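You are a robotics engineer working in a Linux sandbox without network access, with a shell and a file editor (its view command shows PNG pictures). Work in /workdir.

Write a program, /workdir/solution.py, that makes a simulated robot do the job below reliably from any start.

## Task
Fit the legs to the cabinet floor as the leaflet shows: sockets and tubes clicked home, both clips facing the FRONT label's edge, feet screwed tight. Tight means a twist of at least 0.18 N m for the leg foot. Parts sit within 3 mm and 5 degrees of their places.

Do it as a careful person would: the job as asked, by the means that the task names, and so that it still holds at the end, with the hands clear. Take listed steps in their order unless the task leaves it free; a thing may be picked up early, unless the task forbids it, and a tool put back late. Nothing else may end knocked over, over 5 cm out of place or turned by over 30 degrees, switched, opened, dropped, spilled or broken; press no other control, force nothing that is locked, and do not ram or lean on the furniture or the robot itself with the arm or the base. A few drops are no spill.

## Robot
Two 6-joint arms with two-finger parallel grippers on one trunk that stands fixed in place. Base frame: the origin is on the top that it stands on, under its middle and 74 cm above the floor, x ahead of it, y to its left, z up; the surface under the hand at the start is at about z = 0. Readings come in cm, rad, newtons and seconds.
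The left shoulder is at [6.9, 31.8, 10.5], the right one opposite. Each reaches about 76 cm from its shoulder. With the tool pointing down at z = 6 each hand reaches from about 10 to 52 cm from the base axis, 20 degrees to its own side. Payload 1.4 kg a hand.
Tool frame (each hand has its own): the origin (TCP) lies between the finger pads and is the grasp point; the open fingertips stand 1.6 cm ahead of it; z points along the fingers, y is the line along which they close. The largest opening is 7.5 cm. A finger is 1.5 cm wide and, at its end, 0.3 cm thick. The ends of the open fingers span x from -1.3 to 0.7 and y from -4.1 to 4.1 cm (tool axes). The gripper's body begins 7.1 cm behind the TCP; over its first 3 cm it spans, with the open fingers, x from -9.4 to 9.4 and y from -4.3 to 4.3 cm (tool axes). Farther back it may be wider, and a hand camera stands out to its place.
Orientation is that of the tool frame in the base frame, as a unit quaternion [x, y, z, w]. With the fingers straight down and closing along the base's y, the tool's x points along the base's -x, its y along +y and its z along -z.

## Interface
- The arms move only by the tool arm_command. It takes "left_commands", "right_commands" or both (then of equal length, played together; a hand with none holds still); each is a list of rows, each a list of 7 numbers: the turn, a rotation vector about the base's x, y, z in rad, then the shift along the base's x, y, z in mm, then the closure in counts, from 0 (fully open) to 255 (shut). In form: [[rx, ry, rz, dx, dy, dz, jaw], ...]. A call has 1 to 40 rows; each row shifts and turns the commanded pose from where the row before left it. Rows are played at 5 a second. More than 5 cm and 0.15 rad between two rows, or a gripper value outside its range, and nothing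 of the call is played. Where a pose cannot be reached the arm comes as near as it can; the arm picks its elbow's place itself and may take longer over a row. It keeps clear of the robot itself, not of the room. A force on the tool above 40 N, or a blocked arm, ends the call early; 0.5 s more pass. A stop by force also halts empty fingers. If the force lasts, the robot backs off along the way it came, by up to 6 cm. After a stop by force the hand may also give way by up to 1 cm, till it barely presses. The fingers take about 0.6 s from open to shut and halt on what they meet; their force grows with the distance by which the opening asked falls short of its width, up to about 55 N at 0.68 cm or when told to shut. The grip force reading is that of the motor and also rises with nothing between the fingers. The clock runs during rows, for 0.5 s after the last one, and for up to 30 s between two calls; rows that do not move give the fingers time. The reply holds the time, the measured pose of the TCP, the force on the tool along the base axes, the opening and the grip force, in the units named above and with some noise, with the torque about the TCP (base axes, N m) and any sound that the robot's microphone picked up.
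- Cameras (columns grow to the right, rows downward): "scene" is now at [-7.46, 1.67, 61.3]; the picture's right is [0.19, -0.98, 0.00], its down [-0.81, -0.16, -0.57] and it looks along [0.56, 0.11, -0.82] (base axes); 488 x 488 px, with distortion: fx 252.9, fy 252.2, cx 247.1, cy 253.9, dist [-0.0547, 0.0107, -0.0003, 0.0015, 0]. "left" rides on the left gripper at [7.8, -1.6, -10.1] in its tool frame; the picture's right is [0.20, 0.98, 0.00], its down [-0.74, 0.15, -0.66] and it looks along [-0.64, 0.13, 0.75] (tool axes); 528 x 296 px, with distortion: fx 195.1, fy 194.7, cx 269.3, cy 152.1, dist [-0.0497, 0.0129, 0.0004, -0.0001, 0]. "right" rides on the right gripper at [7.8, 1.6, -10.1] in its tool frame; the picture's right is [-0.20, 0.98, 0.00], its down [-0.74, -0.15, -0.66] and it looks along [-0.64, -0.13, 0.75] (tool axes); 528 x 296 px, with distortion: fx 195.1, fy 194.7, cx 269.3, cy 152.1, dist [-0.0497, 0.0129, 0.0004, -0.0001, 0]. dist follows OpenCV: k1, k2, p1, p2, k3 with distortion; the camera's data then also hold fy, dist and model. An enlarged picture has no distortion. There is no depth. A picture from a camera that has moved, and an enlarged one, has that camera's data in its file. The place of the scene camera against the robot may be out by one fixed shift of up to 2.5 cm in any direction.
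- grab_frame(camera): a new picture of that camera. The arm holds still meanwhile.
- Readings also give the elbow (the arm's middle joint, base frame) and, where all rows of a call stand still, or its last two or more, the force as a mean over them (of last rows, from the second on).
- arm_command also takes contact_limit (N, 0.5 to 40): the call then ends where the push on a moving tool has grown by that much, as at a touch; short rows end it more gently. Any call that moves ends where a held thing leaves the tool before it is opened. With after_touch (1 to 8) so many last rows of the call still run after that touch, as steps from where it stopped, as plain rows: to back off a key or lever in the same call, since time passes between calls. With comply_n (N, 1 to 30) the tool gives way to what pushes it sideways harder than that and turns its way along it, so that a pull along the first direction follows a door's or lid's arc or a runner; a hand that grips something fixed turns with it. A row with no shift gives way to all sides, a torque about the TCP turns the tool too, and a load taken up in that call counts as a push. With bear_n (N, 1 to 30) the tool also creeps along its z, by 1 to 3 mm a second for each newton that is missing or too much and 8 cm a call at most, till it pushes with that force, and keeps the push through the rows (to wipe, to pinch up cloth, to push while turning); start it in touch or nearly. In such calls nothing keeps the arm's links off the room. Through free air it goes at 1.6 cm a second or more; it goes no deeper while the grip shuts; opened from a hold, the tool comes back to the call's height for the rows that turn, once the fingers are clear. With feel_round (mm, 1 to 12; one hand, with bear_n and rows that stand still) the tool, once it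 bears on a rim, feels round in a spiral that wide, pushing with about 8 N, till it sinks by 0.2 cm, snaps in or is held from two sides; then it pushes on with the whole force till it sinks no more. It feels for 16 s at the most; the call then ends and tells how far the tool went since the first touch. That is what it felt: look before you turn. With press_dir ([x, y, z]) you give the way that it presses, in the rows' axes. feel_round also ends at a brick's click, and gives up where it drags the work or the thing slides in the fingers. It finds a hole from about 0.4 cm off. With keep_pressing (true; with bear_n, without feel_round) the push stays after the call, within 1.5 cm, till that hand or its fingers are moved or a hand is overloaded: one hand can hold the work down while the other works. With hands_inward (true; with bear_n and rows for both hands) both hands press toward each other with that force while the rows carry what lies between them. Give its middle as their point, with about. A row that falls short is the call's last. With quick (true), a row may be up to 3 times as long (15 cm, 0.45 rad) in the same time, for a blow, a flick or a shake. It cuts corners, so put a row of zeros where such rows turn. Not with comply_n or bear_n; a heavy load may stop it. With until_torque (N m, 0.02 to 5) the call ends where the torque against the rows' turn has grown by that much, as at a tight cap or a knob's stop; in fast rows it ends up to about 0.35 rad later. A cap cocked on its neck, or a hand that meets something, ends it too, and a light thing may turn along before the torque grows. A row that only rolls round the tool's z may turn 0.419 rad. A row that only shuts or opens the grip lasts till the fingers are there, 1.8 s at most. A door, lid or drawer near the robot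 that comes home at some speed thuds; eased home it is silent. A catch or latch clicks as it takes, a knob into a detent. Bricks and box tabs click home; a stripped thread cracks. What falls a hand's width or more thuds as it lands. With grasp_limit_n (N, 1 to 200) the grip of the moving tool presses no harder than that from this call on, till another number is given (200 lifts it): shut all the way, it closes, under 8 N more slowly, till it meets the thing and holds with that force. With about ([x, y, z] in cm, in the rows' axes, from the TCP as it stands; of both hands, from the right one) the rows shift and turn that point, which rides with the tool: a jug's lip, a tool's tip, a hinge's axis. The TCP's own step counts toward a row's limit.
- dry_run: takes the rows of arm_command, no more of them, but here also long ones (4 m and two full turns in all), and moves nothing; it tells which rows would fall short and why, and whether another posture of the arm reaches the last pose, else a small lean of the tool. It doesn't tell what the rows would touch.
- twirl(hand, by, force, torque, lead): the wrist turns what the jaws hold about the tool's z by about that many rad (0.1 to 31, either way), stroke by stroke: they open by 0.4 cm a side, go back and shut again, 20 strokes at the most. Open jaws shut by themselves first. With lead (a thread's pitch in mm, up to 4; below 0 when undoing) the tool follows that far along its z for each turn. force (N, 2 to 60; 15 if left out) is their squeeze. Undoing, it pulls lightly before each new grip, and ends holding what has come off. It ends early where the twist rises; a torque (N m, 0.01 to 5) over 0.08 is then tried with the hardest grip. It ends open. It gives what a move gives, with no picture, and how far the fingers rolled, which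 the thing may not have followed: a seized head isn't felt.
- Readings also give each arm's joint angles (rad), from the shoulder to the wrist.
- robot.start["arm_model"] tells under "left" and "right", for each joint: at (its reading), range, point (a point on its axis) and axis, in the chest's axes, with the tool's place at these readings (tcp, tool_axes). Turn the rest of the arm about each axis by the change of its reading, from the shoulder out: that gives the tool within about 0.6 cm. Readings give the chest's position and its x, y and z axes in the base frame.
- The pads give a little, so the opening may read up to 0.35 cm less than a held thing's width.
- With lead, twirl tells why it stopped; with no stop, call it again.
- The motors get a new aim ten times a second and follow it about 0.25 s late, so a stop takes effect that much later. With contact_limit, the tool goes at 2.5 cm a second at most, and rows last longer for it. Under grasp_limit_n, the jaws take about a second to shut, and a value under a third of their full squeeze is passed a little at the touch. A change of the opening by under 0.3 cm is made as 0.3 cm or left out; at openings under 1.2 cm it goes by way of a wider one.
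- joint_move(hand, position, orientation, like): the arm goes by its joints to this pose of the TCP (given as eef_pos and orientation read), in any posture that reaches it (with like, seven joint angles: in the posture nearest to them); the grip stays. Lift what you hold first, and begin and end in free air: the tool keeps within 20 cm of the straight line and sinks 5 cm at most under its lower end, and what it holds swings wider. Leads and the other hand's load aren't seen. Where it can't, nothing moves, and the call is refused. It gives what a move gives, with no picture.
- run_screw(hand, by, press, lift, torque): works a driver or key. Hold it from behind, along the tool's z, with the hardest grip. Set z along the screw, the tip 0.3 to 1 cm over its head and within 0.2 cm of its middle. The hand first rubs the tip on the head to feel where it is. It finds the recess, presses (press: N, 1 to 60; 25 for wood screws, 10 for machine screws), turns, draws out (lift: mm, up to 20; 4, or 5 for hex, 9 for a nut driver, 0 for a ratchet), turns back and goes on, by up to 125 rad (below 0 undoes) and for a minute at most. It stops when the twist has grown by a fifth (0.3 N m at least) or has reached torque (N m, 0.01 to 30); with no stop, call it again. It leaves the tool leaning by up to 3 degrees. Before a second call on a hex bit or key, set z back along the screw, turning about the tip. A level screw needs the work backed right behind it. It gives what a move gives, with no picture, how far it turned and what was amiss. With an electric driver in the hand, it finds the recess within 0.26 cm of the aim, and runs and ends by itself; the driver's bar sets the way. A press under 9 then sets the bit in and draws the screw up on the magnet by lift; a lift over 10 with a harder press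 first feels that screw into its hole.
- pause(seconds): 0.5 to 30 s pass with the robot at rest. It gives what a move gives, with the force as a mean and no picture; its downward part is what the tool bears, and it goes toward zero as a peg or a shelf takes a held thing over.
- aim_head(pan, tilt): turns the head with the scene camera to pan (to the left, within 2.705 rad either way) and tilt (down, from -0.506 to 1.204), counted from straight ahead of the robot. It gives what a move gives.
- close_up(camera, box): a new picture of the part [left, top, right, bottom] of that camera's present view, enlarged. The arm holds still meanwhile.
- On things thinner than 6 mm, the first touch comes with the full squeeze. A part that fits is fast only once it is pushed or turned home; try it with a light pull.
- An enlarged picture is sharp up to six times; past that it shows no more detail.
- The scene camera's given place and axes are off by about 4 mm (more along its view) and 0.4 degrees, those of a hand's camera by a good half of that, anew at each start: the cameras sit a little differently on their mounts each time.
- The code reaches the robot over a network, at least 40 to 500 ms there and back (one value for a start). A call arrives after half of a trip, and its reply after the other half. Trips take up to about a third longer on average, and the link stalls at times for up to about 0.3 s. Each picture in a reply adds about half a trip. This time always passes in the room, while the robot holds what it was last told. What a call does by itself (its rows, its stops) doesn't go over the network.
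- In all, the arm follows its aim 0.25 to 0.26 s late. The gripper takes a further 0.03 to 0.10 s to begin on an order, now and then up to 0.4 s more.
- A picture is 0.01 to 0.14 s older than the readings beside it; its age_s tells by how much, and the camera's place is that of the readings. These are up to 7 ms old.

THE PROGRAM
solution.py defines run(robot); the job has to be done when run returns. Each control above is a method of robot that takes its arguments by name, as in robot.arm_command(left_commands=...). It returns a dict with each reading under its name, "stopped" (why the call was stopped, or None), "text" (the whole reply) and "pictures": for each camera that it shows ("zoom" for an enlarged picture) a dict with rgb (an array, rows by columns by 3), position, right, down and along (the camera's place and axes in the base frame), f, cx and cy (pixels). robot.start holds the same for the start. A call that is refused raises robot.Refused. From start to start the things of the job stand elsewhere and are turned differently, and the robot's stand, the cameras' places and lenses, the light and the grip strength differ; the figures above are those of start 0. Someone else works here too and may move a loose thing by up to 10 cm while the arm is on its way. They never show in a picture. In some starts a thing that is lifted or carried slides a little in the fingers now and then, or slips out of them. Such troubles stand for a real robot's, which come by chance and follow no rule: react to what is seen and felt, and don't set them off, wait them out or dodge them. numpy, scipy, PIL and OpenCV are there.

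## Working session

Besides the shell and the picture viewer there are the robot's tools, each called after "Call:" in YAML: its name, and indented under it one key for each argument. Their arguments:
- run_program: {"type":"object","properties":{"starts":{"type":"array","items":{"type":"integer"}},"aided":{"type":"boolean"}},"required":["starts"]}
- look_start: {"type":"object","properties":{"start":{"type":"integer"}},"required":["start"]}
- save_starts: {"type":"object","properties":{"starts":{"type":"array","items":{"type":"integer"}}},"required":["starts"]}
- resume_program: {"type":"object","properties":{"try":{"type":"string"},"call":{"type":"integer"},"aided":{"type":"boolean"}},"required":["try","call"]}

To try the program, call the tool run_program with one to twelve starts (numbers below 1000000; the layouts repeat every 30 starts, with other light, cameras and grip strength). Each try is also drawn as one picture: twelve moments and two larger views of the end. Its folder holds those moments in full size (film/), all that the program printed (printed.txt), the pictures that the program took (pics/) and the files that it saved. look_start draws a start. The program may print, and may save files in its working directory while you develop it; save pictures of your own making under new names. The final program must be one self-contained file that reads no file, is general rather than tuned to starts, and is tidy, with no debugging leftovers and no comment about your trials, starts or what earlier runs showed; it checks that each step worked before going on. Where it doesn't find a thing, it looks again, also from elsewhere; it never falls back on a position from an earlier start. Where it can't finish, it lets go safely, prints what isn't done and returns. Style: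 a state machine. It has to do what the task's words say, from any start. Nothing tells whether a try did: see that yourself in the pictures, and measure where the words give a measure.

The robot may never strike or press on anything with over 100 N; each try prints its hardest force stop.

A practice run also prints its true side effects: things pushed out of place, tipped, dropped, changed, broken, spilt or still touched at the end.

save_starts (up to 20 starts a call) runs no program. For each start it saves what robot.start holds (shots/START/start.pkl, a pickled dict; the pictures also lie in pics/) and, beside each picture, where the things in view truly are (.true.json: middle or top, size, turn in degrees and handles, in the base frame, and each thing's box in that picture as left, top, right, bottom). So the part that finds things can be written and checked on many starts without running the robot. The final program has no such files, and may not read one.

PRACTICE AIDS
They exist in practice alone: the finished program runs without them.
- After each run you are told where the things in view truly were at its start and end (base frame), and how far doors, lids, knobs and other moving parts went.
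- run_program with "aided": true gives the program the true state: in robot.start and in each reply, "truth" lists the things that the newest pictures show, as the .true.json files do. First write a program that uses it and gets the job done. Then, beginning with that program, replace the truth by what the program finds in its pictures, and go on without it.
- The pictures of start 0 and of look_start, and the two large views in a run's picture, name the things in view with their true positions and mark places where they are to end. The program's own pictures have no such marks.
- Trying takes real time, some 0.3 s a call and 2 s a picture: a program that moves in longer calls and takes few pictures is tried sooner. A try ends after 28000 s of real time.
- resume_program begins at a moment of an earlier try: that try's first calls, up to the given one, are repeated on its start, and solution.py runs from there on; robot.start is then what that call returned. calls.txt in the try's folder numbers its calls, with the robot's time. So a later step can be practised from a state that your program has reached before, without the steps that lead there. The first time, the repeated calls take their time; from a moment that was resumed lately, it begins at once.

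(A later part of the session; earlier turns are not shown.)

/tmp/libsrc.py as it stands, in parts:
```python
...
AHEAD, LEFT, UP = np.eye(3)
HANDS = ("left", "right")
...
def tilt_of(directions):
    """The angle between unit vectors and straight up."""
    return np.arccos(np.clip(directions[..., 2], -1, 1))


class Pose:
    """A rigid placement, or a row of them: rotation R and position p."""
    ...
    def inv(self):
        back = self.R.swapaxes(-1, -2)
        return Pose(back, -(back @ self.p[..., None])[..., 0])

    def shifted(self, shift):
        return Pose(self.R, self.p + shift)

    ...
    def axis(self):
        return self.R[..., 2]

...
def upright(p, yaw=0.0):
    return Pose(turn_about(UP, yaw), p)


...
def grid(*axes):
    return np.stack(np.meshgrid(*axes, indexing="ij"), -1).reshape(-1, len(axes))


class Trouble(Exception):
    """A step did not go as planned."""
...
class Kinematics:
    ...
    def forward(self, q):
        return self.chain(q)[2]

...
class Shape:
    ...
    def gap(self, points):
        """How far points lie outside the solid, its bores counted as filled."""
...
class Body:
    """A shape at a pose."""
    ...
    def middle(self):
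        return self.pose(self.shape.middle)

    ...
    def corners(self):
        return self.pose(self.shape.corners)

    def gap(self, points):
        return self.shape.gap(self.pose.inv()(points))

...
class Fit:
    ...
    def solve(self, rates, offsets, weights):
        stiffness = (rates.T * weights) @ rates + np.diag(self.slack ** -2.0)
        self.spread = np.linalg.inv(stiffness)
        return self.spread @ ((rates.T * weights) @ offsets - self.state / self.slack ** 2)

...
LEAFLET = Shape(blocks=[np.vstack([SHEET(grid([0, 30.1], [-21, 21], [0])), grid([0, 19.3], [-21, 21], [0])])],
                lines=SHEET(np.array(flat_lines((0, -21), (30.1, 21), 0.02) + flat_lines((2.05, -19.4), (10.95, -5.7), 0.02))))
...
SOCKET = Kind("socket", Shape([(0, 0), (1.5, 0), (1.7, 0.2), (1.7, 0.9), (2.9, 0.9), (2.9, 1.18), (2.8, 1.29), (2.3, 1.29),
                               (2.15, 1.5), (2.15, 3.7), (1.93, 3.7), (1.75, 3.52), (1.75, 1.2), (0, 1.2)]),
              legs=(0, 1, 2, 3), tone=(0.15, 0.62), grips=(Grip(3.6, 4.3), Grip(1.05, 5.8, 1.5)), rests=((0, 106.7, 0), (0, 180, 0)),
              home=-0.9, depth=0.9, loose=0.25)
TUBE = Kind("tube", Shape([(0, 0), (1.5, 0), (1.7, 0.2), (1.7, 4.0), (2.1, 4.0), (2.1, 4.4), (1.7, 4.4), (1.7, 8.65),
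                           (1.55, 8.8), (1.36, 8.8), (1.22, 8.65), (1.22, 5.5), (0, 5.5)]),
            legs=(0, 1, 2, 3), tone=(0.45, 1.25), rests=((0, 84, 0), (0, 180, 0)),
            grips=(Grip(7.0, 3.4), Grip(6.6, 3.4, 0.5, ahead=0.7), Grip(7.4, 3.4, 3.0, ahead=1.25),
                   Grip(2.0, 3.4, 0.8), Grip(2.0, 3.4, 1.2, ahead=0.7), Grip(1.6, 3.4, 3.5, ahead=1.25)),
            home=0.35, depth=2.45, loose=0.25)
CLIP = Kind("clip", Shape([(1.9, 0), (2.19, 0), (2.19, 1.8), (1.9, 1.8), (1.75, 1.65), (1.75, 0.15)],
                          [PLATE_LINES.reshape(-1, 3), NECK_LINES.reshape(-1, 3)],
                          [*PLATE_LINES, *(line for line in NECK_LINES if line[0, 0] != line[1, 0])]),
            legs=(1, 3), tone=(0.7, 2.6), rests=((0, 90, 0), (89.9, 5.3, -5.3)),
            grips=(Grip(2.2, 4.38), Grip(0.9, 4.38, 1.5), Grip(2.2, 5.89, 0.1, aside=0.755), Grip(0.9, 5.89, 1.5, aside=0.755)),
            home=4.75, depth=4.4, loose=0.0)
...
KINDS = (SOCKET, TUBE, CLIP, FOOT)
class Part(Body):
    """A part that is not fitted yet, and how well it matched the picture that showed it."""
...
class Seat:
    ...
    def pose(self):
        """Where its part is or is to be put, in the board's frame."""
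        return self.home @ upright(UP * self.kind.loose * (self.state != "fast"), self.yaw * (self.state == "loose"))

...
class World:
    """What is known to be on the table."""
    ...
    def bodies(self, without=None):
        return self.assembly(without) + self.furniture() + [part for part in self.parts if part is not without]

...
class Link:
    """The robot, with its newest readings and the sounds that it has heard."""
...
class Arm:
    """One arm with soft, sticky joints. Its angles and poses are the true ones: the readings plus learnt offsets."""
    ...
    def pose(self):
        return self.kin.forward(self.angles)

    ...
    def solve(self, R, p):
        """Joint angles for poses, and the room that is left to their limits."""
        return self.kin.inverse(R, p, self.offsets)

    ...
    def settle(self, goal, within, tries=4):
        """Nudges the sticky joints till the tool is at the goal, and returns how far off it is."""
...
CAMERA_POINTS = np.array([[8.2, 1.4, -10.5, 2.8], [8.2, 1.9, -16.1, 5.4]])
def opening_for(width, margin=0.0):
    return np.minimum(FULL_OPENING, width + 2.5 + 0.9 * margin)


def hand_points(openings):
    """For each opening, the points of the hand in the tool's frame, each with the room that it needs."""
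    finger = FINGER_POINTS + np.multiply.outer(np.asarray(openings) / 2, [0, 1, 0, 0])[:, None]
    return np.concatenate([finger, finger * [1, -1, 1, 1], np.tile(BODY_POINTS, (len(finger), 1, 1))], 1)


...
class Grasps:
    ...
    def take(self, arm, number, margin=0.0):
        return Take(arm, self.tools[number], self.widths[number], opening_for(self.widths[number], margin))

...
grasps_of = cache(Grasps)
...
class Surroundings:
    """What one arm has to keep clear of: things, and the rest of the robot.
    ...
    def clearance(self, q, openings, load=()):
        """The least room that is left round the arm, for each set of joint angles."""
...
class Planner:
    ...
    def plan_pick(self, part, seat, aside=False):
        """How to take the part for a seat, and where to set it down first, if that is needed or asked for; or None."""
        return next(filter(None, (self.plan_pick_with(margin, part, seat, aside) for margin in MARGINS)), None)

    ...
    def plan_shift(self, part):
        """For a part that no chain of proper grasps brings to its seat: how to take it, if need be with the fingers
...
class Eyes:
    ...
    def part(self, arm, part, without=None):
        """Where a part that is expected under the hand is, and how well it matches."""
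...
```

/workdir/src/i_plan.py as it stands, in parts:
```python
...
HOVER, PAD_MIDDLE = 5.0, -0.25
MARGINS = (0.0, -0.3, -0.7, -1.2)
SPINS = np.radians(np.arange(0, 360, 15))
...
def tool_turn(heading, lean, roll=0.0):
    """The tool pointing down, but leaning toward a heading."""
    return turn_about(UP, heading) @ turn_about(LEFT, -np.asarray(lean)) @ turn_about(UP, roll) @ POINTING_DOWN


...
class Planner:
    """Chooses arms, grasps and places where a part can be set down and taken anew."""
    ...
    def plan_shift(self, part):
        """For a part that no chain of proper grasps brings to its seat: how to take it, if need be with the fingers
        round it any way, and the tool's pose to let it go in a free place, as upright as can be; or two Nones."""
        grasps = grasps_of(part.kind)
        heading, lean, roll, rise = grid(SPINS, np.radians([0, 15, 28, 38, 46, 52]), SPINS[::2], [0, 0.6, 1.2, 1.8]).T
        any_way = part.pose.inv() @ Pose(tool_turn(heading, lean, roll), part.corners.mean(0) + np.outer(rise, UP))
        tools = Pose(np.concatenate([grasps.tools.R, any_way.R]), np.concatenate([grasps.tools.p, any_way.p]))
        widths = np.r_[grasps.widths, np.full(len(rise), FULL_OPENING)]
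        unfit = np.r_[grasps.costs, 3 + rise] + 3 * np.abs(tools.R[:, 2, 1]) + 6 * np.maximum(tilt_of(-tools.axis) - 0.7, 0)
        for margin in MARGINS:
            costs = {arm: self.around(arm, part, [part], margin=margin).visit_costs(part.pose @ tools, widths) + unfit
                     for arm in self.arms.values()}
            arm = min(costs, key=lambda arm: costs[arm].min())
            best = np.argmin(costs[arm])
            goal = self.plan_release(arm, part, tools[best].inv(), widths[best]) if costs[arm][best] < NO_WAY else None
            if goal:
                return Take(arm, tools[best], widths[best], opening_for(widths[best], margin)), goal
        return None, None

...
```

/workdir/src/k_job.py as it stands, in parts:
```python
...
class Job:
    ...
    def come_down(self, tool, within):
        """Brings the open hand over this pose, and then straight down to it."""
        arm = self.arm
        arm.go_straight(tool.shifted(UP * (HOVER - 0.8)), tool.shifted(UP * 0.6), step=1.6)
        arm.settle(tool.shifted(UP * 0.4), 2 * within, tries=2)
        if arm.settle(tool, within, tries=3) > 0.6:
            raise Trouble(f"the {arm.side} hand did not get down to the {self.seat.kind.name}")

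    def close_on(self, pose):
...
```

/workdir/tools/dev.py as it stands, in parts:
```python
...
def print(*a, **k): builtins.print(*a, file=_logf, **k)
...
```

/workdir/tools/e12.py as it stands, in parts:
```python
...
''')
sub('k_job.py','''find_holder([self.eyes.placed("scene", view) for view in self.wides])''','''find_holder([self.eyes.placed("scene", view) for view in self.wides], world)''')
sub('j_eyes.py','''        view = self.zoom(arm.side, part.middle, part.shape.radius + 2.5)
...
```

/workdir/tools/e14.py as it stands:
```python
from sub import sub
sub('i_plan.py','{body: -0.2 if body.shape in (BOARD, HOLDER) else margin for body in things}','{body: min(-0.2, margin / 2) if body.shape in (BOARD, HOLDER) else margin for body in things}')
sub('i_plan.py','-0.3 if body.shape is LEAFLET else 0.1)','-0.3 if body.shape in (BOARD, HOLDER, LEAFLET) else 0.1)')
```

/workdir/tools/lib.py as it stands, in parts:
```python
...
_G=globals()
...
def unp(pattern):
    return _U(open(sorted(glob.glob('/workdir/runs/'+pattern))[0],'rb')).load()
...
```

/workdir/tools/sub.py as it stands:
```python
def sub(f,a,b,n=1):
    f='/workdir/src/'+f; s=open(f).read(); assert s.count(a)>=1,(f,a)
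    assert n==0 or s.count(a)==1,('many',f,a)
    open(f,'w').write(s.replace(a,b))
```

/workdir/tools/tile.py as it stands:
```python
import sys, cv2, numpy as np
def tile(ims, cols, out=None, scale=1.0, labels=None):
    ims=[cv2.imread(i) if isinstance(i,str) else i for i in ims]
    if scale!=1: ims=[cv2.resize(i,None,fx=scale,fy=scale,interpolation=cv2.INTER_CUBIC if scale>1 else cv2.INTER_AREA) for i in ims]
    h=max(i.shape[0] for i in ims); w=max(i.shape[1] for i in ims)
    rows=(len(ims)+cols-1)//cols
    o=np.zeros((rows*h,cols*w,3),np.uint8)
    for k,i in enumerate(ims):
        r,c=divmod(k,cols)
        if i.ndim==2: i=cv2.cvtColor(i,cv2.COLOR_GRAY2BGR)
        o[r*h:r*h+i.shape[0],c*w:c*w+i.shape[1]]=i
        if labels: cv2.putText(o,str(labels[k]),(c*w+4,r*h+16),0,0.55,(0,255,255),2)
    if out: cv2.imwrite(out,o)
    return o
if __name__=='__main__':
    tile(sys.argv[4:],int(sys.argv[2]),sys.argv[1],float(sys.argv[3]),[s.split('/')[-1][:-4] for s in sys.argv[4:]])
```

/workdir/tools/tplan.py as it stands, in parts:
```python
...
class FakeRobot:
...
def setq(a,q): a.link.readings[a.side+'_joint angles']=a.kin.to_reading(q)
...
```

```bash
cd /workdir/runs && python3 - <<'E'
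import numpy as np
np.set_printoptions(precision=3,suppress=True,linewidth=200)
for run,rng in (('051_start134',range(239,246)),):
    D=np.loadtxt(run+'/drag.txt')
    for j in rng:
        d=D[j]; print(j,int(d[0]),int(d[1]),'q',d[3:7],'want',d[9:15][1:4],'moved',d[15:21][1:4],'lag',d[21:27][1:4],'err',d[27:33][1:4])
# all single steps: distribution of overshoot vs reach
import glob
R=[]
for f in glob.glob('05[1]*/drag.txt')+glob.glob('047*/drag.txt'):
    D=np.loadtxt(f); R.append(D[D[:,1]==1])
R=np.vstack(R); print(len(R))
for j in (1,2,3):
    want,moved=R[:,9+j],R[:,15+j]
    over=(moved-want)*np.sign(want)
    for lo,hi in ((-1,0.3),(0.3,0.55),(0.55,0.75),(0.75,2)):
        m=(R[:,4]>lo)&(R[:,4]<=hi)&(np.abs(want)>0.002)
        print('joint',j,'shoulder',lo,hi,m.sum(),np.percentile(over[m],[1,10,50,90,99]))
E
```

```text
239 0 4 q [0.188 0.349 1.222 1.436] want [ 0.031 -0.211  0.18 ] moved [ 0.039 -0.228  0.206] lag [ 0.005 -0.037  0.019] err [ 0.006  0.018 -0.006]
240 0 19 q [0.314 0.155 1.506 1.393] want [ 0.021  0.127 -0.071] moved [-0.194  0.284 -0.043] lag [ 0.026 -0.041  0.036] err [-0.016  0.053 -0.049]
241 0 6 q [0.314 0.204 1.562 1.353] want [-0.     0.12  -0.104] moved [ 0.049  0.056 -0.04 ] lag [-0.011 -0.032  0.038] err [-0.019  0.041 -0.049]
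242 0 1 q [0.307 0.206 1.562 1.36 ] want [ 0.018 -0.033  0.041] moved [0.002 0.    0.007] lag [ 0.03  -0.065  0.072] err [-0.016  0.033 -0.034]
243 0 1 q [0.307 0.224 1.555 1.372] want [ 0.016 -0.033  0.034] moved [ 0.017 -0.007  0.012] lag [ 0.029 -0.071  0.064] err [ 0.001  0.026 -0.022]
244 0 18 q [0.311 0.203 1.6   1.321] want [-0.081  0.103 -0.022] moved [ 0.016 -0.023  0.005] lag [-0.011 -0.037  0.04 ] err [-0.018  0.045 -0.049]
245 0 18 q [0.312 0.207 1.604 1.318] want [-0.081  0.103 -0.023] moved [ 0.012 -0.024  0.018] lag [-0.009 -0.036  0.037] err [-0.015  0.044 -0.045]
2980
joint 1 shoulder -1 0.3 1047 [-0.008 -0.004  0.001  0.009  0.019]
joint 1 shoulder 0.3 0.55 411 [-0.008 -0.005 -0.001  0.005  0.013]
joint 1 shoulder 0.55 0.75 377 [-0.012 -0.006 -0.001  0.005  0.015]
joint 1 shoulder 0.75 2 236 [-0.015 -0.009 -0.002  0.004  0.012]
joint 2 shoulder -1 0.3 1474 [-0.014 -0.005  0.001  0.006  0.011]
joint 2 shoulder 0.3 0.55 534 [-0.012 -0.006  0.002  0.009  0.015]
joint 2 shoulder 0.55 0.75 480 [-0.016 -0.009  0.001  0.011  0.024]
joint 2 shoulder 0.75 2 287 [-0.014 -0.008 -0.     0.011  0.02 ]
joint 3 shoulder -1 0.3 1480 [-0.02  -0.005  0.001  0.006  0.011]
joint 3 shoulder 0.3 0.55 546 [-0.013 -0.005  0.001  0.008  0.014]
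joint 3 shoulder 0.55 0.75 499 [-0.017 -0.007  0.001  0.01   0.021]
joint 3 shoulder 0.75 2 294 [-0.012 -0.006  0.001  0.009  0.012]
```

```bash
cd /workdir/runs && python3 - <<'E'
import numpy as np
np.set_printoptions(precision=3,suppress=True,linewidth=200)
D=np.loadtxt('051_start134/drag.txt')
for j in range(len(D)):
    d=D[j]
    if d[0]==0 and d[4]>0.7 and 180<j<215: print(j,int(d[1]),'q',d[3:7],'want',d[9:15][1:4],'moved',d[15:21][1:4],'lag',d[21:27][1:4],'err',d[27:33][1:4])
E
grep -n "REGRIP\|SCREW\|PICK\|SET_DOWN" 051_start134/log.txt | cut -c1-130 | tail -12
```

```text
182 4 q [0.792 0.718 0.618 1.319] want [ 0.103 -0.352  0.249] moved [ 0.112 -0.401  0.286] lag [ 0.023 -0.017  0.015] err [-0.    -0.002 -0.001]
196 13 q [-0.367  0.713  1.045  0.909] want [ 0.094 -0.001 -0.055] moved [ 0.621 -0.025 -0.342] lag [ 0.006  0.003 -0.033] err [ 0.017 -0.018  0.012]
197 6 q [-0.372  0.736  1.166  0.759] want [ 0.006  0.11  -0.116] moved [ 0.023  0.121 -0.15 ] lag [ 0.008  0.034 -0.04 ] err [ 0.011 -0.018  0.018]
198 1 q [-0.367  0.734  1.18   0.742] want [-0.01   0.025 -0.025] moved [-0.002  0.014 -0.017] lag [-0.033  0.044 -0.048] err [ 0.008 -0.011  0.008]
199 1 q [-0.368  0.734  1.196  0.731] want [-0.006  0.023 -0.023] moved [ 0.     0.016 -0.011] lag [-0.039  0.052 -0.054] err [ 0.006 -0.007  0.012]
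200 1 q [-0.367  0.732  1.208  0.721] want [-0.006  0.007 -0.012] moved [-0.002  0.012 -0.01 ] lag [-0.043  0.04  -0.044] err [0.004 0.005 0.002]
201 1 q [-0.367  0.732  1.164  0.721] want [-0.004 -0.006  0.   ] moved [ 0.    -0.044  0.   ] lag [-0.047  0.023 -0.042] err [ 0.004 -0.037  0.   ]
202 5 q [-0.367  0.75   0.937  0.949] want [ 0.003 -0.134  0.132] moved [ 0.019 -0.227  0.228] lag [ 0.002  0.009 -0.012] err [ 0.015 -0.021  0.026]
204 13 q [-0.307  0.782  0.894  1.087] want [ 0.188 -0.1    0.049] moved [ 1.184 -0.619  0.302] lag [ 0.032 -0.03   0.019] err [-0.015  0.02  -0.009]
205 7 q [-0.314  0.808  1.045  0.909] want [-0.006  0.131 -0.125] moved [ 0.026  0.151 -0.178] lag [-0.021  0.005 -0.009] err [ 0.002  0.013 -0.014]
206 1 q [-0.314  0.808  1.054  0.894] want [ 0.     0.008 -0.009] moved [ 0.     0.009 -0.015] lag [-0.021  0.014 -0.013] err [ 0.     0.001 -0.006]
207 4 q [-0.314  0.818  0.845  1.093] want [ 0.017 -0.198  0.181] moved [ 0.009 -0.209  0.199] lag [ 0.027 -0.032  0.024] err [-0.007  0.018 -0.012]
164:[256] t=414 PICK right the front right tube at [ 46.7 -35.    4.4] tilt 0 grasp 10 w3.4 tool 10 stand None
182:[280] t=445 PICK left the front left clip at [46.8 31.6  0.9] tilt 0 grasp 10 w4.4 tool 10 stand None
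199:[307] t=484 PICK left the front right clip at [47.9 19.4  0.9] tilt 0 grasp 44 w5.9 tool 44 stand None
218:[335] t=523 PICK right the back left foot at [ 47.9 -62.    2.3] tilt 0 grasp 28 w5.2 tool 28 stand None
231:[358] t=565 SCREW the back left foot
258:[404] t=663 PICK right the front left foot at [ 54.4 -48.2   2.3] tilt 0 grasp 28 w5.2 tool 28 stand None
269:[440] t=706 PICK right the front left foot at [ 54.4 -48.2   2.3] tilt 0 grasp 28 w5.2 tool 28 stand None
282:[461] t=756 SCREW the front left foot
309:[505] t=856 PICK right the back right foot at [ 44.7 -43.9   2.3] tilt 0 grasp 10 w5.2 tool 10 stand None
322:[528] t=894 SCREW the back right foot
349:[570] t=988 PICK right the front right foot at [ 16.5 -52.9   2.3] tilt 0 grasp 10 w5.2 tool 10 stand None
362:[590] t=1020 SCREW the front right foot
```

```bash
cd /workdir/runs && python3 - <<'E'
import numpy as np
np.set_printoptions(precision=3,suppress=True,linewidth=200)
D=np.loadtxt('051_start134/drag.txt')
for j in range(186,197):
    d=D[j]
    print(j,int(d[0]),int(d[1]),'q',d[3:9],'want',d[9:15][1:4],'lag',d[21:27])
E
sed -n 245,258p 051_start134/log.txt | cut -c1-170
```

```text
186 1 1 q [-0.633  0.596  0.999  1.448 -0.292 -1.249] want [-0.011  0.035 -0.025] lag [ 0.002 -0.035  0.014 -0.011 -0.005 -0.011]
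187 1 12 q [-0.63   0.582  1.026  1.441 -0.29  -1.242] want [ 0.064 -0.105  0.165] lag [-0.011  0.025 -0.024  0.018 -0.015 -0.019]
188 1 12 q [-0.633  0.578  1.037  1.436 -0.29  -1.247] want [ 0.063 -0.104  0.165] lag [-0.012  0.027 -0.028  0.018 -0.016 -0.019]
189 1 12 q [-0.637  0.585  1.032  1.434 -0.29  -1.249] want [ 0.063 -0.104  0.164] lag [-0.009  0.021 -0.018  0.015 -0.017 -0.019]
190 1 12 q [-0.635  0.583  1.04   1.429 -0.292 -1.245] want [ 0.063 -0.103  0.164] lag [-0.012  0.02  -0.016  0.013 -0.015 -0.025]
191 1 12 q [-0.637  0.575  1.054  1.42  -0.293 -1.252] want [ 0.062 -0.102  0.164] lag [-0.011  0.027 -0.025  0.017 -0.015 -0.02 ]
192 1 12 q [-0.637  0.575  1.061  1.415 -0.292 -1.247] want [ 0.062 -0.102  0.163] lag [-0.01   0.026 -0.025  0.015 -0.016 -0.024]
193 1 12 q [-0.637  0.578  1.065  1.41  -0.293 -1.251] want [ 0.062 -0.101  0.163] lag [-0.011  0.024 -0.025  0.015 -0.016 -0.022]
194 1 5 q [-0.619  0.515  1.018  1.295  0.014  0.015] want [ 0.024 -0.142  0.118] lag [-0.002  0.02  -0.018  0.011  0.002  0.003]
195 1 20 q [ 1.046  0.09   1.096  1.255 -0.026 -0.013] want [-0.044  0.023 -0.013] lag [ 0.009 -0.02   0.014 -0.018  0.011 -0.007]
196 0 13 q [-0.367  0.713  1.045  0.909 -0.044 -0.089] want [ 0.094 -0.001 -0.055] lag [ 0.001  0.006  0.003 -0.033 -0.019 -0.018]
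     bear (3.0,) [-0.3 -1.1 -1.3 -0.8  0.4  0.7] F[-6.8, 2.4, 0.4] M[0.18, 0.16, 0.07] w5.21
     grip F[-7.0, 5.8, -0.5] M[-0.05, 0.06, 0.02] w5.25
     bear (3.0,) [-0.3 -0.5 -0.1 -0.6  0.5  0.6] F[-7.0, 3.4, 0.1] M[0.27, 0.33, 0.13] w5.25
     grip F[-3.1, 4.1, 0.7] M[-0.06, 0.08, -0.03] w5.18
     bear (3.0,) [-0.7 -1.4 -0.4 -0.9  0.5  0.6] F[-6.8, 1.4, 0.3] M[0.15, 0.09, 0.1] w5.18
     grip F[-2.9, 2.9, -0.4] M[-0.06, 0.09, -0.05] w5.25
      ~ 395 655.5 arm_command stopped in row 12 (left hand): the torque grew by the amount asked; the commanded pose is now the measured one stopped in row 12 (left hand)
     bear (3.0,) [ 2.7 -2.  -0.7 -0.7  0.3 72. ] F[0.4, 0.0, -0.6] M[0.03, -0.01, -0.09] w5.25
     grip F[-0.7, -0.6, -0.4] M[0.05, -0.02, -0.05] w5.25
     exert (6.0, 0.95) [-1.2 -1.4 -0.3 -0.1  0.1 -0.8] F[0.3, -1.0, 7.2] M[0.18, 0.04, 0.77] w5.25
     exert (0.0,) [ 0.9  0.9  0.3  0.1 -0.1  0.5] F[0.2, 0.4, 0.9] M[0.05, 0.02, 0.09] w5.25
     site m0.76 n951 [ 0.6  0.4 -1.3  0.   0.3 -0.2] (1) f067 o0.92/212
     seated m0.82 n356 [-0.2 -0.  -0.1  0.1  0.1  0. ] (3) f068
[404] t=663 PICK right the front left foot at [ 54.4 -48.2   2.3] tilt 0 grasp 28 w5.2 tool 28 stand None
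```

```bash
cd /workdir/runs && python3 - <<'E'
import numpy as np
np.set_printoptions(precision=3,suppress=True,linewidth=200)
D=np.loadtxt('051_start134/drag.txt')
for j in range(166,186):
    d=D[j]
    if d[0]==0: print(j,int(d[1]),'q',d[3:9],'want',d[9:15][1:4],'lag',d[21:27])
E
sed -n 218,231p 051_start134/log.txt | cut -c1-170
```

```text
169 10 q [-0.66   0.737  0.977  0.925 -0.065 -0.12 ] want [ 0.141 -0.025 -0.067] lag [ 0.003  0.034 -0.028 -0.005 -0.011 -0.014]
170 6 q [-0.661  0.755  1.105  0.777 -0.051 -0.125] want [-0.001  0.121 -0.12 ] lag [ 0.005  0.035  0.002 -0.011  0.007 -0.012]
171 1 q [-0.661  0.783  1.101  0.771 -0.061 -0.13 ] want [ 0.018 -0.003 -0.005] lag [ 0.005  0.025 -0.019 -0.012 -0.007 -0.007]
172 1 q [-0.661  0.782  1.1    0.771 -0.058 -0.123] want [-0.009  0.     0.   ] lag [ 0.005 -0.021 -0.018 -0.012  0.011  0.014]
173 4 q [-0.66   0.785  0.897  0.97  -0.054 -0.118] want [ 0.011 -0.186  0.175] lag [ 0.004  0.028 -0.031  0.018  0.007  0.009]
174 20 q [0.806 0.673 0.724 1.251 0.014 0.028] want [ 0.083 -0.102 -0.01 ] lag [-0.002  0.022 -0.011 -0.017  0.005  0.005]
175 4 q [0.801 0.659 0.853 1.164 0.002 0.027] want [-0.021  0.101 -0.072] lag [-0.011 -0.025  0.004 -0.014 -0.018 -0.012]
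176 1 q [ 0.791  0.635  0.885  1.14  -0.012  0.025] want [-0.02   0.024 -0.022] lag [-0.007 -0.022  0.    -0.012 -0.012 -0.01 ]
177 1 q [ 0.796  0.635  0.887  1.138 -0.012  0.023] want [ 0.     0.01  -0.011] lag [ 0.003 -0.022  0.015 -0.023  0.015 -0.008]
178 1 q [0.796 0.635 0.904 1.124 0.002 0.027] want [ 0.     0.008 -0.009] lag [ 0.003 -0.022  0.006 -0.018  0.01   0.012]
179 1 q [ 0.798  0.635  0.909  1.112 -0.002  0.03 ] want [-0.008  0.021 -0.018] lag [ 0.001 -0.03   0.023 -0.025 -0.013  0.009]
180 1 q [ 0.792  0.626  0.949  1.089 -0.007  0.028] want [-0.014  0.042 -0.026] lag [-0.003 -0.035  0.025 -0.028 -0.012 -0.013]
181 1 q [ 0.798  0.619  0.983  1.063 -0.007  0.021] want [-0.01   0.026 -0.023] lag [ 0.    -0.037  0.017 -0.025 -0.012 -0.009]
182 4 q [ 0.792  0.718  0.618  1.319 -0.005  0.021] want [ 0.103 -0.352  0.249] lag [ 0.     0.023 -0.017  0.015  0.     0.004]
183 21 q [-1.054  0.102  1.082  1.257  0.016 -0.005] want [-0.031 -0.031 -0.01 ] lag [-0.002 -0.025 -0.    -0.027 -0.006 -0.007]
[335] t=523 PICK right the back left foot at [ 47.9 -62.    2.3] tilt 0 grasp 28 w5.2 tool 28 stand None
     part m0.80 n295 [ 4.9 -4.8  3.4 -0.8  0.  -0. ] (1) f062
     settle [ 0.4  0.  -3.6  0.4  0.1 -0.1]
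     settle [ 0.4  0.   0.4  0.4  0.1 -0.1]
     grip F[-0.6, -0.3, 0.5] M[0.03, 0.04, 0.07] w5.15
[343] t=544 CARRY 
[344] t=549 ALIGN 
     held m0.79 n351 [-0.5  0.5 -0.5  0.5 -0.4 -0.3] (1) f063
     site m0.80 n626 [ 0.6  2.2  3.5  0.4  0.2 -0.3] (1) f064 o0.97/81
[348] t=553 INSERT true off [-2.  1. 54.] thought [-1.6  0.7 27.2] yaw -101.0
     enter True [-1.5  0.6 12.8 -0.3  0.2  0.5] F[7.0, 8.0, 2.3] M[-0.08, 0.08, -0.05] w5.15
     bear (2.0,) [ 0.7 -1.6  1.6 -0.  -0.1 -0.1] F[6.1, 6.7, 6.7] M[-0.17, 0.13, 0.08] w5.15
     exert (0.0,) [ 0.1 -0.1 -0.  -0.  -0.   0.1] F[-1.8, -2.2, -1.3] M[0.02, 0.02, 0.02] w5.15
[358] t=565 SCREW the back left foot
```

```bash
cd /workdir/runs && grep -n "PICK\|SHIFT\|SET_DOWN\|board \[\|left \[\|right \[" 051_start132/log.txt | head -24 | cut -c1-170; sed -n '/^\[351\]/,/^\[384\]/p' 051_start132/log.txt | cut -c1-200 | head -14; for r in $(ls -d 0[34]*_start{12,42,72,102} 2>/dev/null); do echo $r; grep "PICK.*clip" $r/log.txt | cut -c1-140; done
```

```text
21:      left [-0.49 -0.02  0.22 -0.95 -2.09  2.73] [0.02 0.18 0.16]
22:      right [ 1.18  0.25  0.73 -2.25  1.15 -0.04] [ 0.14  0.17 -0.14]
25:     board [32.29 21.28  2.  ] -0.001 leaflet [51.27 21.88  0.  ] holder [ 34.77 -18.19   2.2 ]
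27:[61] t=73 PICK left the back left socket at [16.7 51.8  1.9] tilt 0 grasp 0 w4.3 tool 0 stand None
43:[83] t=130 PICK left the front left socket at [26.4 48.5  1.8] tilt 0 grasp 0 w4.3 tool 0 stand None
59:[104] t=157 PICK left the back right socket at [23.  60.5  1.9] tilt 0 grasp 10 w4.3 tool 10 stand None
75:[125] t=185 PICK left the front right socket at [34.  49.   1.8] tilt 0 grasp 0 w4.3 tool 0 stand None
92:[149] t=215 PICK left the back left tube at [33.3 -6.4  4.4] tilt 0 grasp 20 w3.4 tool 20 stand None
109:[171] t=246 PICK left the front left tube at [39.3 -5.9  4.4] tilt 0 grasp 20 w3.4 tool 20 stand None
126:[196] t=281 PICK right the back right tube at [25.8 -5.6  2.1] tilt 84 grasp 52 w3.4 tool 32 stand None
128:[199] t=290 PICK right the back right tube at [26.9 -7.6  2.1] tilt 84 grasp 52 w3.4 tool 32 stand None
152:[233] t=344 PICK right the front right tube at [51.3 -6.1  4.4] tilt 0 grasp 28 w3.4 tool 28 stand None
163:     board [32.32 21.21  2.  ] -0.001 leaflet [51.29 21.87  0.  ] holder [ 34.78 -18.11   2.2 ]
165:[270] t=388 PICK right the front right tube at [58.6 -5.9  2.1] tilt 84 grasp 120 w3.4 tool 39 stand [27.81 14.21  3.67]
171:[281] t=426 SET_DOWN 
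175:[291] t=436 PICK left the front right tube at [30.  18.   4.1] tilt 84 grasp 52 w3.4 tool 32 stand None
199:[327] t=491 PICK left the front left clip at [46.3 62.5  0.9] tilt 0 grasp 28 w4.4 tool 28 stand None
216:[351] t=522 SHIFT 
225:     board [32.33 21.22  2.  ] -0.001 leaflet [51.27 21.79  0.  ] holder [ 34.79 -18.11   2.2 ]
227:[384] t=560 SHIFT 
233:     board [32.33 21.22  2.  ] -0.0 leaflet [51.26 21.75  0.  ] holder [ 34.78 -18.12   2.2 ]
236:     board [32.33 21.22  2.  ] -0.0 leaflet [51.26 21.75  0.  ] holder [ 34.78 -18.12   2.2 ]
239:     board [32.33 21.22  2.  ] -0.0 leaflet [51.26 21.75  0.  ] holder [ 34.78 -18.12   2.2 ]
242:     board [32.33 21.22  2.  ] -0.0 leaflet [51.26 21.75  0.  ] holder [ 34.78 -18.12   2.2 ]
[351] t=522 SHIFT 
     part m0.81 n308 [-2.   3.8  1.4  0.1 -0.4 -0.9] (1) f059
     settle [-0.8 -1.4 -3.7 -0.1  0.4 -0. ]
     settle [-0.8 -1.4  0.3 -0.1  0.4 -0. ]
Setback: the left hand closed beside the clip
[356] t=536 RECOVER 
      truth [('floor', 32.0, 21.0, 1.1, 0), ('clip', 56.3, 48.0, 0.9, 0), ('clip', 23.7, 35.5, 7.7, 0), ('socket', 24.5, 35.5, 3.0, 0), ('tube', 40.0, 6.5, 6.8, 0), ('foot', 36.8, -32.3, 2.3, 0), ('so
[358] t=539 SURVEY 
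[384] t=560 TAKE_STOCK 
032_start12
[266] t=415 PICK left the front left clip at [46.3 62.4  0.9] tilt 0 grasp 20 w5.9 tool 20 stand None
033_start12
[296] t=458 PICK left the front right clip at [56.7 48.2  0.9] tilt 0 grasp 44 w4.4 tool 44 stand [30. 24.  2.]
[315] t=502 PICK left the front right clip at [17.2 54.   0.9] tilt 0 grasp 10 w4.4 tool 10 stand None
037_start42
[257] t=389 PICK left the front left clip at [46.3 62.5  0.9] tilt 0 grasp 20 w5.9 tool 20 stand None
[284] t=427 PICK left the front right clip at [56.7 48.3  0.9] tilt 0 grasp 44 w4.4 tool 44 stand [30. 24.  2.]
[305] t=465 PICK left the front right clip at [30.8 24.   2.9] tilt 0 grasp 0 w4.4 tool 0 stand None
041_start72
[292] t=519 PICK left the front left clip at [46.3 62.4  0.9] tilt 0 grasp 20 w5.9 tool 20 stand None
[331] t=575 PICK left the front left clip at [40.  46.   0.9] tilt 0 grasp 20 w4.4 tool 20 stand None
[357] t=627 PICK left the front right clip at [56.6 48.1  0.9] tilt 0 grasp 44 w4.4 tool 44 stand [30. 24.  2.]
[376] t=670 PICK left the front right clip at [30.8 24.   2.9] tilt 0 grasp 0 w4.4 tool 0 stand None
047_start42
[603] t=825 PICK left the front left clip at [46.4 62.7  0.9] tilt 0 grasp 28 w4.4 tool 28 stand None
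[664] t=900 PICK left the front right clip at [53.9 46.6  0.9] tilt 0 grasp 28 w5.9 tool 28 stand [36. 24.  2.]
[687] t=941 PICK left the front right clip at [35.6 24.7  2.9] tilt 0 grasp 10 w4.4 tool 10 stand None
```

```bash
cd /workdir/tools && cat > an30.py <<'E'
from lib import *
for nm in ('051_start132/s0351.pkl','051_start132/s0384.pkl'):
    name,job=unp(nm); W=job.world; PL=job.planner; part=job.part; arm=job.arms['left']
    print(nm,name,part.middle,np.degrees(part.pose.yaw),W.leaflet.p,np.degrees(W.leaflet.yaw),job.take.width,np.degrees(tilt_of(-(part.pose@job.take.tool).axis)),job.take.tool.p)
    G=grasps_of(CLIP); tools=part.pose@G.tools
    lean=tilt_of(-tools.axis); slant=np.abs(tools.R[:,2,1])
    rooms=[arm.solve(tools.R,tools.p+UP*h)[1] for h in (0,2.5,5)]
    room=np.min(rooms,0)
    ok=np.nonzero((lean<0.95)&(room>-0.02))[0]
    for k in ok:
        q=[arm.solve(tools.R[k],tools.p[k]+UP*h)[0] for h in (0,2.5,5)]
        out=[]
        for what,things in (('all',[*W.bodies(part),part]),('leaf',[Body(LEAFLET,W.leaflet)]),('part',[part]),('floor',[])):
            S=Surroundings(arm,things,margin=-1.2)
            out.append('%s %.2f'%(what,S.clearance(np.array(q),opening_for(G.widths[k],-1.2)).min()))
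        print(k,'w',G.widths[k],'h %.1f'%G.tools.p[k,2],'lean %.0f'%np.degrees(lean[k]),'head %.0f'%np.degrees(math.atan2(tools.axis[k,1],tools.axis[k,0])),'room',[round(r[k],2) for r in rooms],*out)
E
python3 an30.py | sed 's/np.float64//g' | cut -c1-150
```

```text
051_start132/s0351.pkl shift [56.679 48.225  0.855] 20.266168363035156 [51.289 21.874  0.   ] -0.1392998220464053 4.38 28.000000095489526 [0.191 0.11 
101 w 4.38 h 2.1 lean 20 head 20 room [(0.15), (0.09), (-0.01)] all -0.29 leaf -0.29 part 0.30 floor 0.30
111 w 4.38 h 2.1 lean 28 head 20 room [(0.32), (0.29), (0.24)] all -0.42 leaf -0.42 part 0.29 floor 0.29
112 w 4.38 h 2.1 lean 28 head 35 room [(0.31), (0.27), (0.22)] all -1.00 leaf -1.00 part 0.29 floor 0.29
113 w 4.38 h 2.1 lean 28 head 50 room [(0.28), (0.23), (0.18)] all -0.87 leaf -0.87 part 0.29 floor 0.29
119 w 4.38 h 2.1 lean 28 head -10 room [(0.28), (0.24), (0.18)] all -1.04 leaf -1.04 part 0.29 floor 0.29
120 w 4.38 h 2.1 lean 28 head 5 room [(0.31), (0.27), (0.23)] all -0.07 leaf -0.07 part 0.29 floor 0.29
121 w 4.38 h 2.1 lean 36 head 20 room [(0.45), (0.42), (0.39)] all -0.97 leaf -0.31 part 0.31 floor 0.31
122 w 4.38 h 2.1 lean 36 head 35 room [(0.44), (0.41), (0.37)] all -2.25 leaf -0.84 part 0.31 floor 0.31
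123 w 4.38 h 2.1 lean 36 head 50 room [(0.4), (0.36), (0.32)] all -1.32 leaf -1.32 part 0.31 floor 0.31
129 w 4.38 h 2.1 lean 36 head -10 room [(0.4), (0.37), (0.33)] all -0.81 leaf -0.81 part 0.31 floor 0.31
130 w 4.38 h 2.1 lean 36 head 5 room [(0.44), (0.41), (0.37)] all -0.03 leaf -0.03 part 0.31 floor 0.31
131 w 4.38 h 2.0 lean 44 head 20 room [(0.56), (0.53), (0.5)] all -1.55 leaf -0.34 part 0.36 floor 0.36
132 w 4.38 h 2.0 lean 44 head 35 room [(0.54), (0.52), (0.49)] all -3.17 leaf -1.07 part 0.36 floor 0.36
133 w 4.38 h 2.0 lean 44 head 50 room [(0.5), (0.47), (0.44)] all -1.72 leaf -1.72 part 0.36 floor 0.36
141 w 4.38 h 2.0 lean 44 head -10 room [(0.5), (0.47), (0.44)] all -0.02 leaf -0.02 part 0.36 floor 0.36
142 w 4.38 h 2.0 lean 44 head 5 room [(0.54), (0.52), (0.49)] all -0.02 leaf -0.02 part 0.36 floor 0.36
143 w 4.38 h 2.0 lean 52 head 20 room [(0.65), (0.63), (0.6)] all -1.96 leaf -0.64 part -0.64 floor -0.64
144 w 4.38 h 2.0 lean 52 head 35 room [(0.63), (0.61), (0.58)] all -3.75 leaf -1.14 part -0.64 floor -0.64
145 w 4.38 h 2.0 lean 52 head 50 room [(0.58), (0.56), (0.53)] all -2.04 leaf -2.04 part -0.64 floor -0.64
151 w 4.38 h 2.0 lean 52 head -10 room [(0.58), (0.56), (0.54)] all -0.64 leaf -0.64 part -0.64 floor -0.64
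152 w 4.38 h 2.0 lean 52 head 5 room [(0.63), (0.61), (0.59)] all -1.39 leaf -0.64 part -0.64 floor -0.64
296 w 4.38 h 0.8 lean 20 head 20 room [(0.17), (0.12), (0.05)] all -1.00 leaf -1.00 part -1.00 floor -1.00
297 w 4.38 h 0.8 lean 20 head 35 room [(0.16), (0.11), (0.03)] all -1.00 leaf -1.00 part -1.00 floor -1.00
304 w 4.38 h 0.8 lean 20 head -10 room [(0.14), (0.08), (-0.02)] all -1.24 leaf -1.24 part -1.00 floor -1.00
305 w 4.38 h 0.8 lean 20 head 5 room [(0.17), (0.11), (0.03)] all -1.00 leaf -1.00 part -1.00 floor -1.00
306 w 4.38 h 0.8 lean 28 head 20 room [(0.34), (0.31), (0.26)] all -1.01 leaf -1.01 part -1.01 floor -1.01
307 w 4.38 h 0.8 lean 28 head 35 room [(0.33), (0.29), (0.25)] all -1.19 leaf -1.19 part -1.01 floor -1.01
308 w 4.38 h 0.8 lean 28 head 50 room [(0.29), (0.26), (0.21)] all -1.02 leaf -1.02 part -1.01 floor -1.01
314 w 4.38 h 0.8 lean 28 head -10 room [(0.3), (0.26), (0.21)] all -1.04 leaf -1.04 part -1.01 floor -1.01
315 w 4.38 h 0.8 lean 28 head 5 room [(0.33), (0.3), (0.25)] all -1.01 leaf -1.01 part -1.01 floor -1.01
316 w 4.38 h 0.8 lean 36 head 20 room [(0.47), (0.44), (0.41)] all -0.99 leaf -0.99 part -0.99 floor -0.99
317 w 4.38 h 0.8 lean 36 head 35 room [(0.45), (0.42), (0.39)] all -2.25 leaf -1.46 part -0.99 floor -0.99
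318 w 4.38 h 0.8 lean 36 head 50 room [(0.41), (0.38), (0.35)] all -1.32 leaf -1.32 part -0.99 floor -0.99
322 w 4.38 h 0.8 lean 36 head -10 room [(0.41), (0.39), (0.35)] all -0.99 leaf -0.99 part -0.99 floor -0.99
323 w 4.38 h 0.8 lean 36 head 5 room [(0.45), (0.43), (0.39)] all -0.99 leaf -0.99 part -0.99 floor -0.99
324 w 4.38 h 0.7 lean 44 head 20 room [(0.57), (0.55), (0.52)] all -1.80 leaf -0.94 part -0.94 floor -0.94
325 w 4.38 h 0.7 lean 44 head 35 room [(0.55), (0.53), (0.5)] all -3.57 leaf -1.39 part -0.94 floor -0.94
326 w 4.38 h 0.7 lean 44 head 50 room [(0.51), (0.48), (0.45)] all -1.72 leaf -1.72 part -0.94 floor -0.94
330 w 4.38 h 0.7 lean 44 head -10 room [(0.51), (0.49), (0.46)] all -0.94 leaf -0.94 part -0.94 floor -0.94
331 w 4.38 h 0.7 lean 44 head 5 room [(0.56), (0.53), (0.51)] all -0.94 leaf -0.94 part -0.94 floor -0.94
332 w 4.38 h 0.7 lean 52 head 20 room [(0.66), (0.64), (0.62)] all -2.69 leaf -1.94 part -1.94 floor -1.94
333 w 4.38 h 0.7 lean 52 head 35 room [(0.64), (0.62), (0.6)] all -4.20 leaf -1.94 part -1.94 floor -1.94
334 w 4.38 h 0.7 lean 52 head 50 room [(0.59), (0.57), (0.55)] all -2.69 leaf -2.04 part -1.94 floor -1.94
336 w 4.38 h 0.7 lean 52 head -10 room [(0.59), (0.57), (0.55)] all -1.94 leaf -1.94 part -1.94 floor -1.94
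337 w 4.38 h 0.7 lean 52 head 5 room [(0.64), (0.62), (0.6)] all -1.94 leaf -1.94 part -1.94 floor -1.94Traceback (most recent call last):
  File "/workdir/tools/an30.py", line 4, in <module>
    print(nm,name,part.middle,np.degrees(part.pose.yaw),W.leaflet.p,np.degrees(W.leaflet.yaw),job.take.width,np.degrees(tilt_of(-(part.pose@job.take.tool).axis)),job.take.tool.p)
                                                                                              ^^^^^^^^^^^^^^
AttributeError: 'NoneType' object has no attribute 'width'
```

```bash
cd /workdir/tools && cat > an31.py <<'E'
from lib import *
name,job=unp('051_start132/s0351.pkl'); W=job.world; PL=job.planner; part=job.part; arm=job.arms['left']
G=grasps_of(CLIP); tools=part.pose@G.tools
for k in (120,130,141,142):
    q=np.array([arm.solve(tools.R[k],tools.p[k]+UP*h)[0] for h in (0,2.5,5)])
    for m in (-1.2,-1.7):
        T=arm.kin.forward(q); hp=hand_points([opening_for(4.38,m)])[0]; hp=np.vstack([hp,CAMERA_POINTS*[1,np.sign(arm.mount.p[1]),1,1]])
        g=np.array([Body(LEAFLET,W.leaflet).gap(T[i](hp[:,:3]))-np.maximum(hp[:,3]+m,-.3) for i in range(3)])
        i,j=np.unravel_index(np.argmin(g),g.shape)
        print(k,m,'level',i,'pt',hp[j],'at',T[i](hp[j,:3]),'gap %.2f'%g[i,j])
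take,goal=PL.plan_shift(part); T=part.pose@take.tool
print('shift',take.width,take.opening,T.p,'axis',T.axis,'y',T.R[:,1])
import lib
for M in ((0,-0.3,-0.7,-1.2,-1.7),):
    lib._G['MARGINS']=M; t=time.time(); pl=PL.plan_pick(part,job.seat); print(M,pl and (pl[0].opening,(part.pose@pl[0].tool).axis,pl[1] and pl[1].p),time.time()-t)
E
python3 an31.py | cut -c1-170; cd ../runs/051_start132; python3 -c "
import cv2,glob
im=cv2.imread(glob.glob('f059_*.png')[0]); print(im.shape)"
```

```text
120 -1.2 level 0 pt [-4.375 -5.592 -5.6    0.898] at [57.493 42.488  9.036] gap -0.07
120 -1.7 level 0 pt [-2.667 -5.367 -5.6    0.898] at [55.97  42.574  8.234] gap 0.09
130 -1.2 level 0 pt [-6.083 -5.592 -5.6    0.898] at [57.906 42.526 10.115] gap -0.03
130 -1.7 level 0 pt [-4.375 -5.367 -5.6    0.898] at [56.509 42.623  9.11 ] gap 0.06
141 -1.2 level 0 pt [-7.25  -5.176 -4.3    0.794] at [57.115 42.516 10.111] gap -0.02
141 -1.7 level 0 pt [-7.25  -4.951 -4.3    0.794] at [57.153 42.737 10.111] gap 0.18
142 -1.2 level 0 pt [-7.792 -5.592 -5.6    0.898] at [58.013 42.536 11.422] gap -0.02
142 -1.7 level 0 pt [-7.792 -5.367 -5.6    0.898] at [57.992 42.76  11.422] gap 0.20
shift 7.5 7.5 [57.835 48.652  2.655] axis [ 0.682 -0.394 -0.616] y [0.5   0.866 0.   ]
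(0, -0.3, -0.7, -1.2, -1.7) (np.float64(5.35), array([ 0.467,  0.043, -0.883]), array([30., 18.,  2.])) 4.137810230255127
(296, 528, 3)
```

View /workdir/runs/051_start132/f059_part.png

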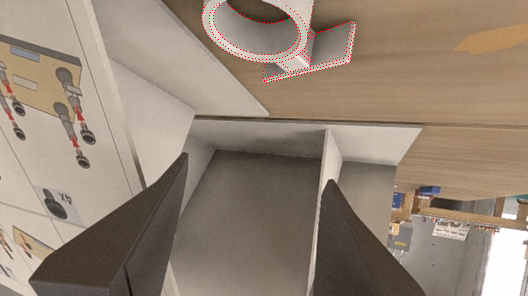

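```bash
cd /workdir/tools && cat > e20.py <<'E'
from sub import sub
sub('i_plan.py',"MARGINS = (0.0, -0.3, -0.7, -1.2)","MARGINS = (0.0, -0.3, -0.7, -1.2, -1.7)")
E
cat sub.py; grep -n "MARGINS" ../src/*.py | cut -c1-170
```

```text
def sub(f,a,b,n=1):
    f='/workdir/src/'+f; s=open(f).read(); assert s.count(a)>=1,(f,a)
    assert n==0 or s.count(a)==1,('many',f,a)
    open(f,'w').write(s.replace(a,b))
../src/i_plan.py:6:MARGINS = (0.0, -0.3, -0.7, -1.2)
../src/i_plan.py:225:            costs[at] += NO_WAY * (self.around(arm, without, margin=MARGINS[-1]).clearance(q, shut) < 0)
../src/i_plan.py:282:        return next(filter(None, (self.plan_pick_with(margin, part, seat, aside) for margin in MARGINS)), None)
../src/i_plan.py:323:        for margin in MARGINS:
../src/i_plan.py:350:            by_margin = [self.around(arm, margin=margin).visit_costs(stand @ tools, width) - 2 * margin for margin in MARGINS]
```

```bash
cd /workdir/tools && cat >> e20.py <<'E'
sub('i_plan.py',"margin=MARGINS[-1]).clearance","margin=MARGINS[-2]).clearance")
E
python3 e20.py && cat > tside.py <<'E'
"tside.py KIND SEED N: one part beside the leaflet, far out"
from tplan import *
kind={k.name:k for k in KINDS}[sys.argv[1]]; rng=np.random.default_rng(int(sys.argv[2]))
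link=Link(FakeRobot(1)); arms={h:Arm(link,h) for h in HANDS}
for a in arms.values(): setq(a,a.rest_angles); a.mount=Pose(None,[7.8,1.6*(1 if a.side=='right' else -1),-10.1])
for n in range(int(sys.argv[3])):
    W=World(); by=rng.choice([21,-19,-9,-14]); W.board=upright([32,by,2]); W.leaflet=upright([51,by,0]); PL=Planner(W,arms)
    for a in arms.values(): a.offsets=rng.normal(size=6)*[.011,.011,.011,.03,.03,.03]
    seat=[s for s in W.seats if s.kind is kind][rng.integers(len(kind.legs))]
    for s in W.seats[:W.seats.index(seat)]: s.state='fast'
    side=1 if kind in (CLIP,SOCKET) else -1; post=rng.integers(2) if kind is TUBE else 0
    while True:
        c=np.array([rng.uniform(49,58.5),by+side*rng.uniform(24,30),0])
        P=upright(c,rng.uniform(0,6.3))@kind.postures[post]; p=Part(kind,P); p.pose=P.shifted((c-p.middle)*[1,1,0])
        if Body(LEAFLET,W.leaflet).gap(p.corners).min()>1.5: break
    W.parts=[p]; t=time.time(); pl=PL.plan_pick(p,seat)
    reach=min(np.linalg.norm((c-a.kin.base)[:2]) for a in arms.values())
    if pl is None: tk,goal=PL.plan_shift(p)
    print('ok  ' if pl else 'shift' if goal else 'DEAD',kind.name,post,'x %.1f dy %.1f'%(c[0],c[1]-by),'by',by,'yaw %.0f'%np.degrees(p.pose.yaw),'reach %.1f'%reach,'gap %.1f'%Body(LEAFLET,W.leaflet).gap(p.corners).min(),pl and 'spare %.1f'%(pl[0].opening-pl[0].width),flush=True)
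E
(python3 tside.py clip 1 50 > /tmp/s1.txt 2>&1 & (python3 tside.py tube 2 40; python3 tside.py foot 3 25) > /tmp/s2.txt 2>&1; wait); cat /tmp/s1.txt /tmp/s2.txt | cut -d' ' -f1-4 | awk '{print $1,$2,$3}' | sort | uniq -c; grep -hv "^ok" /tmp/s1.txt /tmp/s2.txt
```

```text
     50 ok clip 
     25 ok foot 
     40 ok tube 
```

```bash
cd /workdir/tools && cat > e21.py <<'E'
from sub import sub
sub('i_plan.py',"""        heading, lean, roll, rise = grid(SPINS, np.radians([0, 15, 28, 38, 46, 52]), SPINS[::2], [0, 0.6, 1.2, 1.8]).T
        any_way = part.pose.inv() @ Pose(tool_turn(heading, lean, roll), part.corners.mean(0) + np.outer(rise, UP))
""","""        ways, middle = grid(SPINS, np.radians([0, 15, 28, 38, 46, 52]), SPINS[::2], [0, 0.6, 1.2, 1.8]), part.corners.mean(0)
        fingertips = middle[2] + ways[:, 3] - 1.6 * np.cos(ways[:, 1])
        heading, lean, roll, rise = ways[fingertips < part.corners[:, 2].max() - 0.8].T
        any_way = part.pose.inv() @ Pose(tool_turn(heading, lean, roll), middle + np.outer(rise, UP))
""")
sub('k_job.py',"""        if arm.settle(tool, within, tries=3) > 0.6:
            raise Trouble(f"the {arm.side} hand did not get down to the {self.seat.kind.name}")
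""","""        if arm.settle(tool, within, tries=3) > 0.45:
            arm.aim = None
            if arm.settle(tool, 2 * within) > 0.6:
                raise Trouble(f"the {arm.side} hand did not get down to the {self.seat.kind.name}")
""")
E
python3 e21.py; cd ../runs; for s in 130 133; do grep -A22 "^Setback" 051_start$s/log.txt | grep -v "^ *\(bear\|exert\|settle\)" | cut -c1-210 | head -12; done
```

```text
Setback: the foot is no longer at [ 16.2 -54.1   2.3]
[519] t=842 RECOVER 
      truth [('floor', 32.0, -9.0, 1.1, 0), ('clip', 23.7, 5.5, 7.7, 0), ('tube', 24.5, -23.5, 6.8, 0), ('foot', 39.9, 5.5, 10.9, 0), ('socket', 24.4, 5.5, 3.0, 0), ('tube', 40.0, -23.5, 6.8, 0), ('foot', 13.9,
[521] t=847 SURVEY 
[547] t=868 TAKE_STOCK 
     board [32.05 -8.44  2.  ] 0.018 leaflet [51.62 -8.06  0.  ] holder [ 35.25 -47.81   2.2 ]
      [('foot', 10.4, -47.3, 180, 0.65), ('foot', 14.5, -42.1, 0, 0.63)] cpu 12.7
[547] t=868 PICK right the back right foot at [ 14.5 -42.1   2.3] tilt 0 grasp 0 w5.2 tool 0 stand [ 24. -12.   2.]
     part m0.78 n308 [ 0.5  0.   1.1 -0.3  0.6 -0. ] (1) f086
     grip F[1.8, -1.8, 1.1] M[-0.01, 0.0, -0.08] w5.26
[557] t=912 CARRY 
[558] t=917 SET_DOWN 
Setback: the foot is no longer at [ 16.3 -26.2   2.3]
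[450] t=721 RECOVER 
      truth [('floor', 31.9, 21.0, 1.1, 0), ('clip', 23.7, 35.6, 7.7, 0), ('tube', 24.4, 35.5, 6.8, 0), ('foot', 22.1, -20.3, 2.0, 62), ('socket', 39.9, 35.5, 3.0, 0), ('tube', 24.5, 6.5, 6.8, 0), ('foot', 56.8
[452] t=726 SURVEY 
[478] t=748 TAKE_STOCK 
     board [31.11 21.14  2.  ] 0.002 leaflet [49.98 22.93  0.  ] holder [ 33.86 -18.22   2.2 ]
      [('foot', 21.4, -20.1, 63, 0.66), ('foot', 55.9, -21.0, 0, 0.6)] cpu 10.4
[478] t=748 PICK right the back right foot at [ 21.4 -20.1   1.9] tilt 63 grasp 75 w5.2 tool 12 stand [ 19.78 -13.03   0.92]
     part m0.76 n328 [-1.  -3.8  1.2 -1.1  1.  -0.9] (1) f078
     grip F[0.1, 3.2, 4.0] M[0.01, -0.09, -0.03] w5.24
[486] t=782 CARRY 
[487] t=786 SET_DOWN 
```

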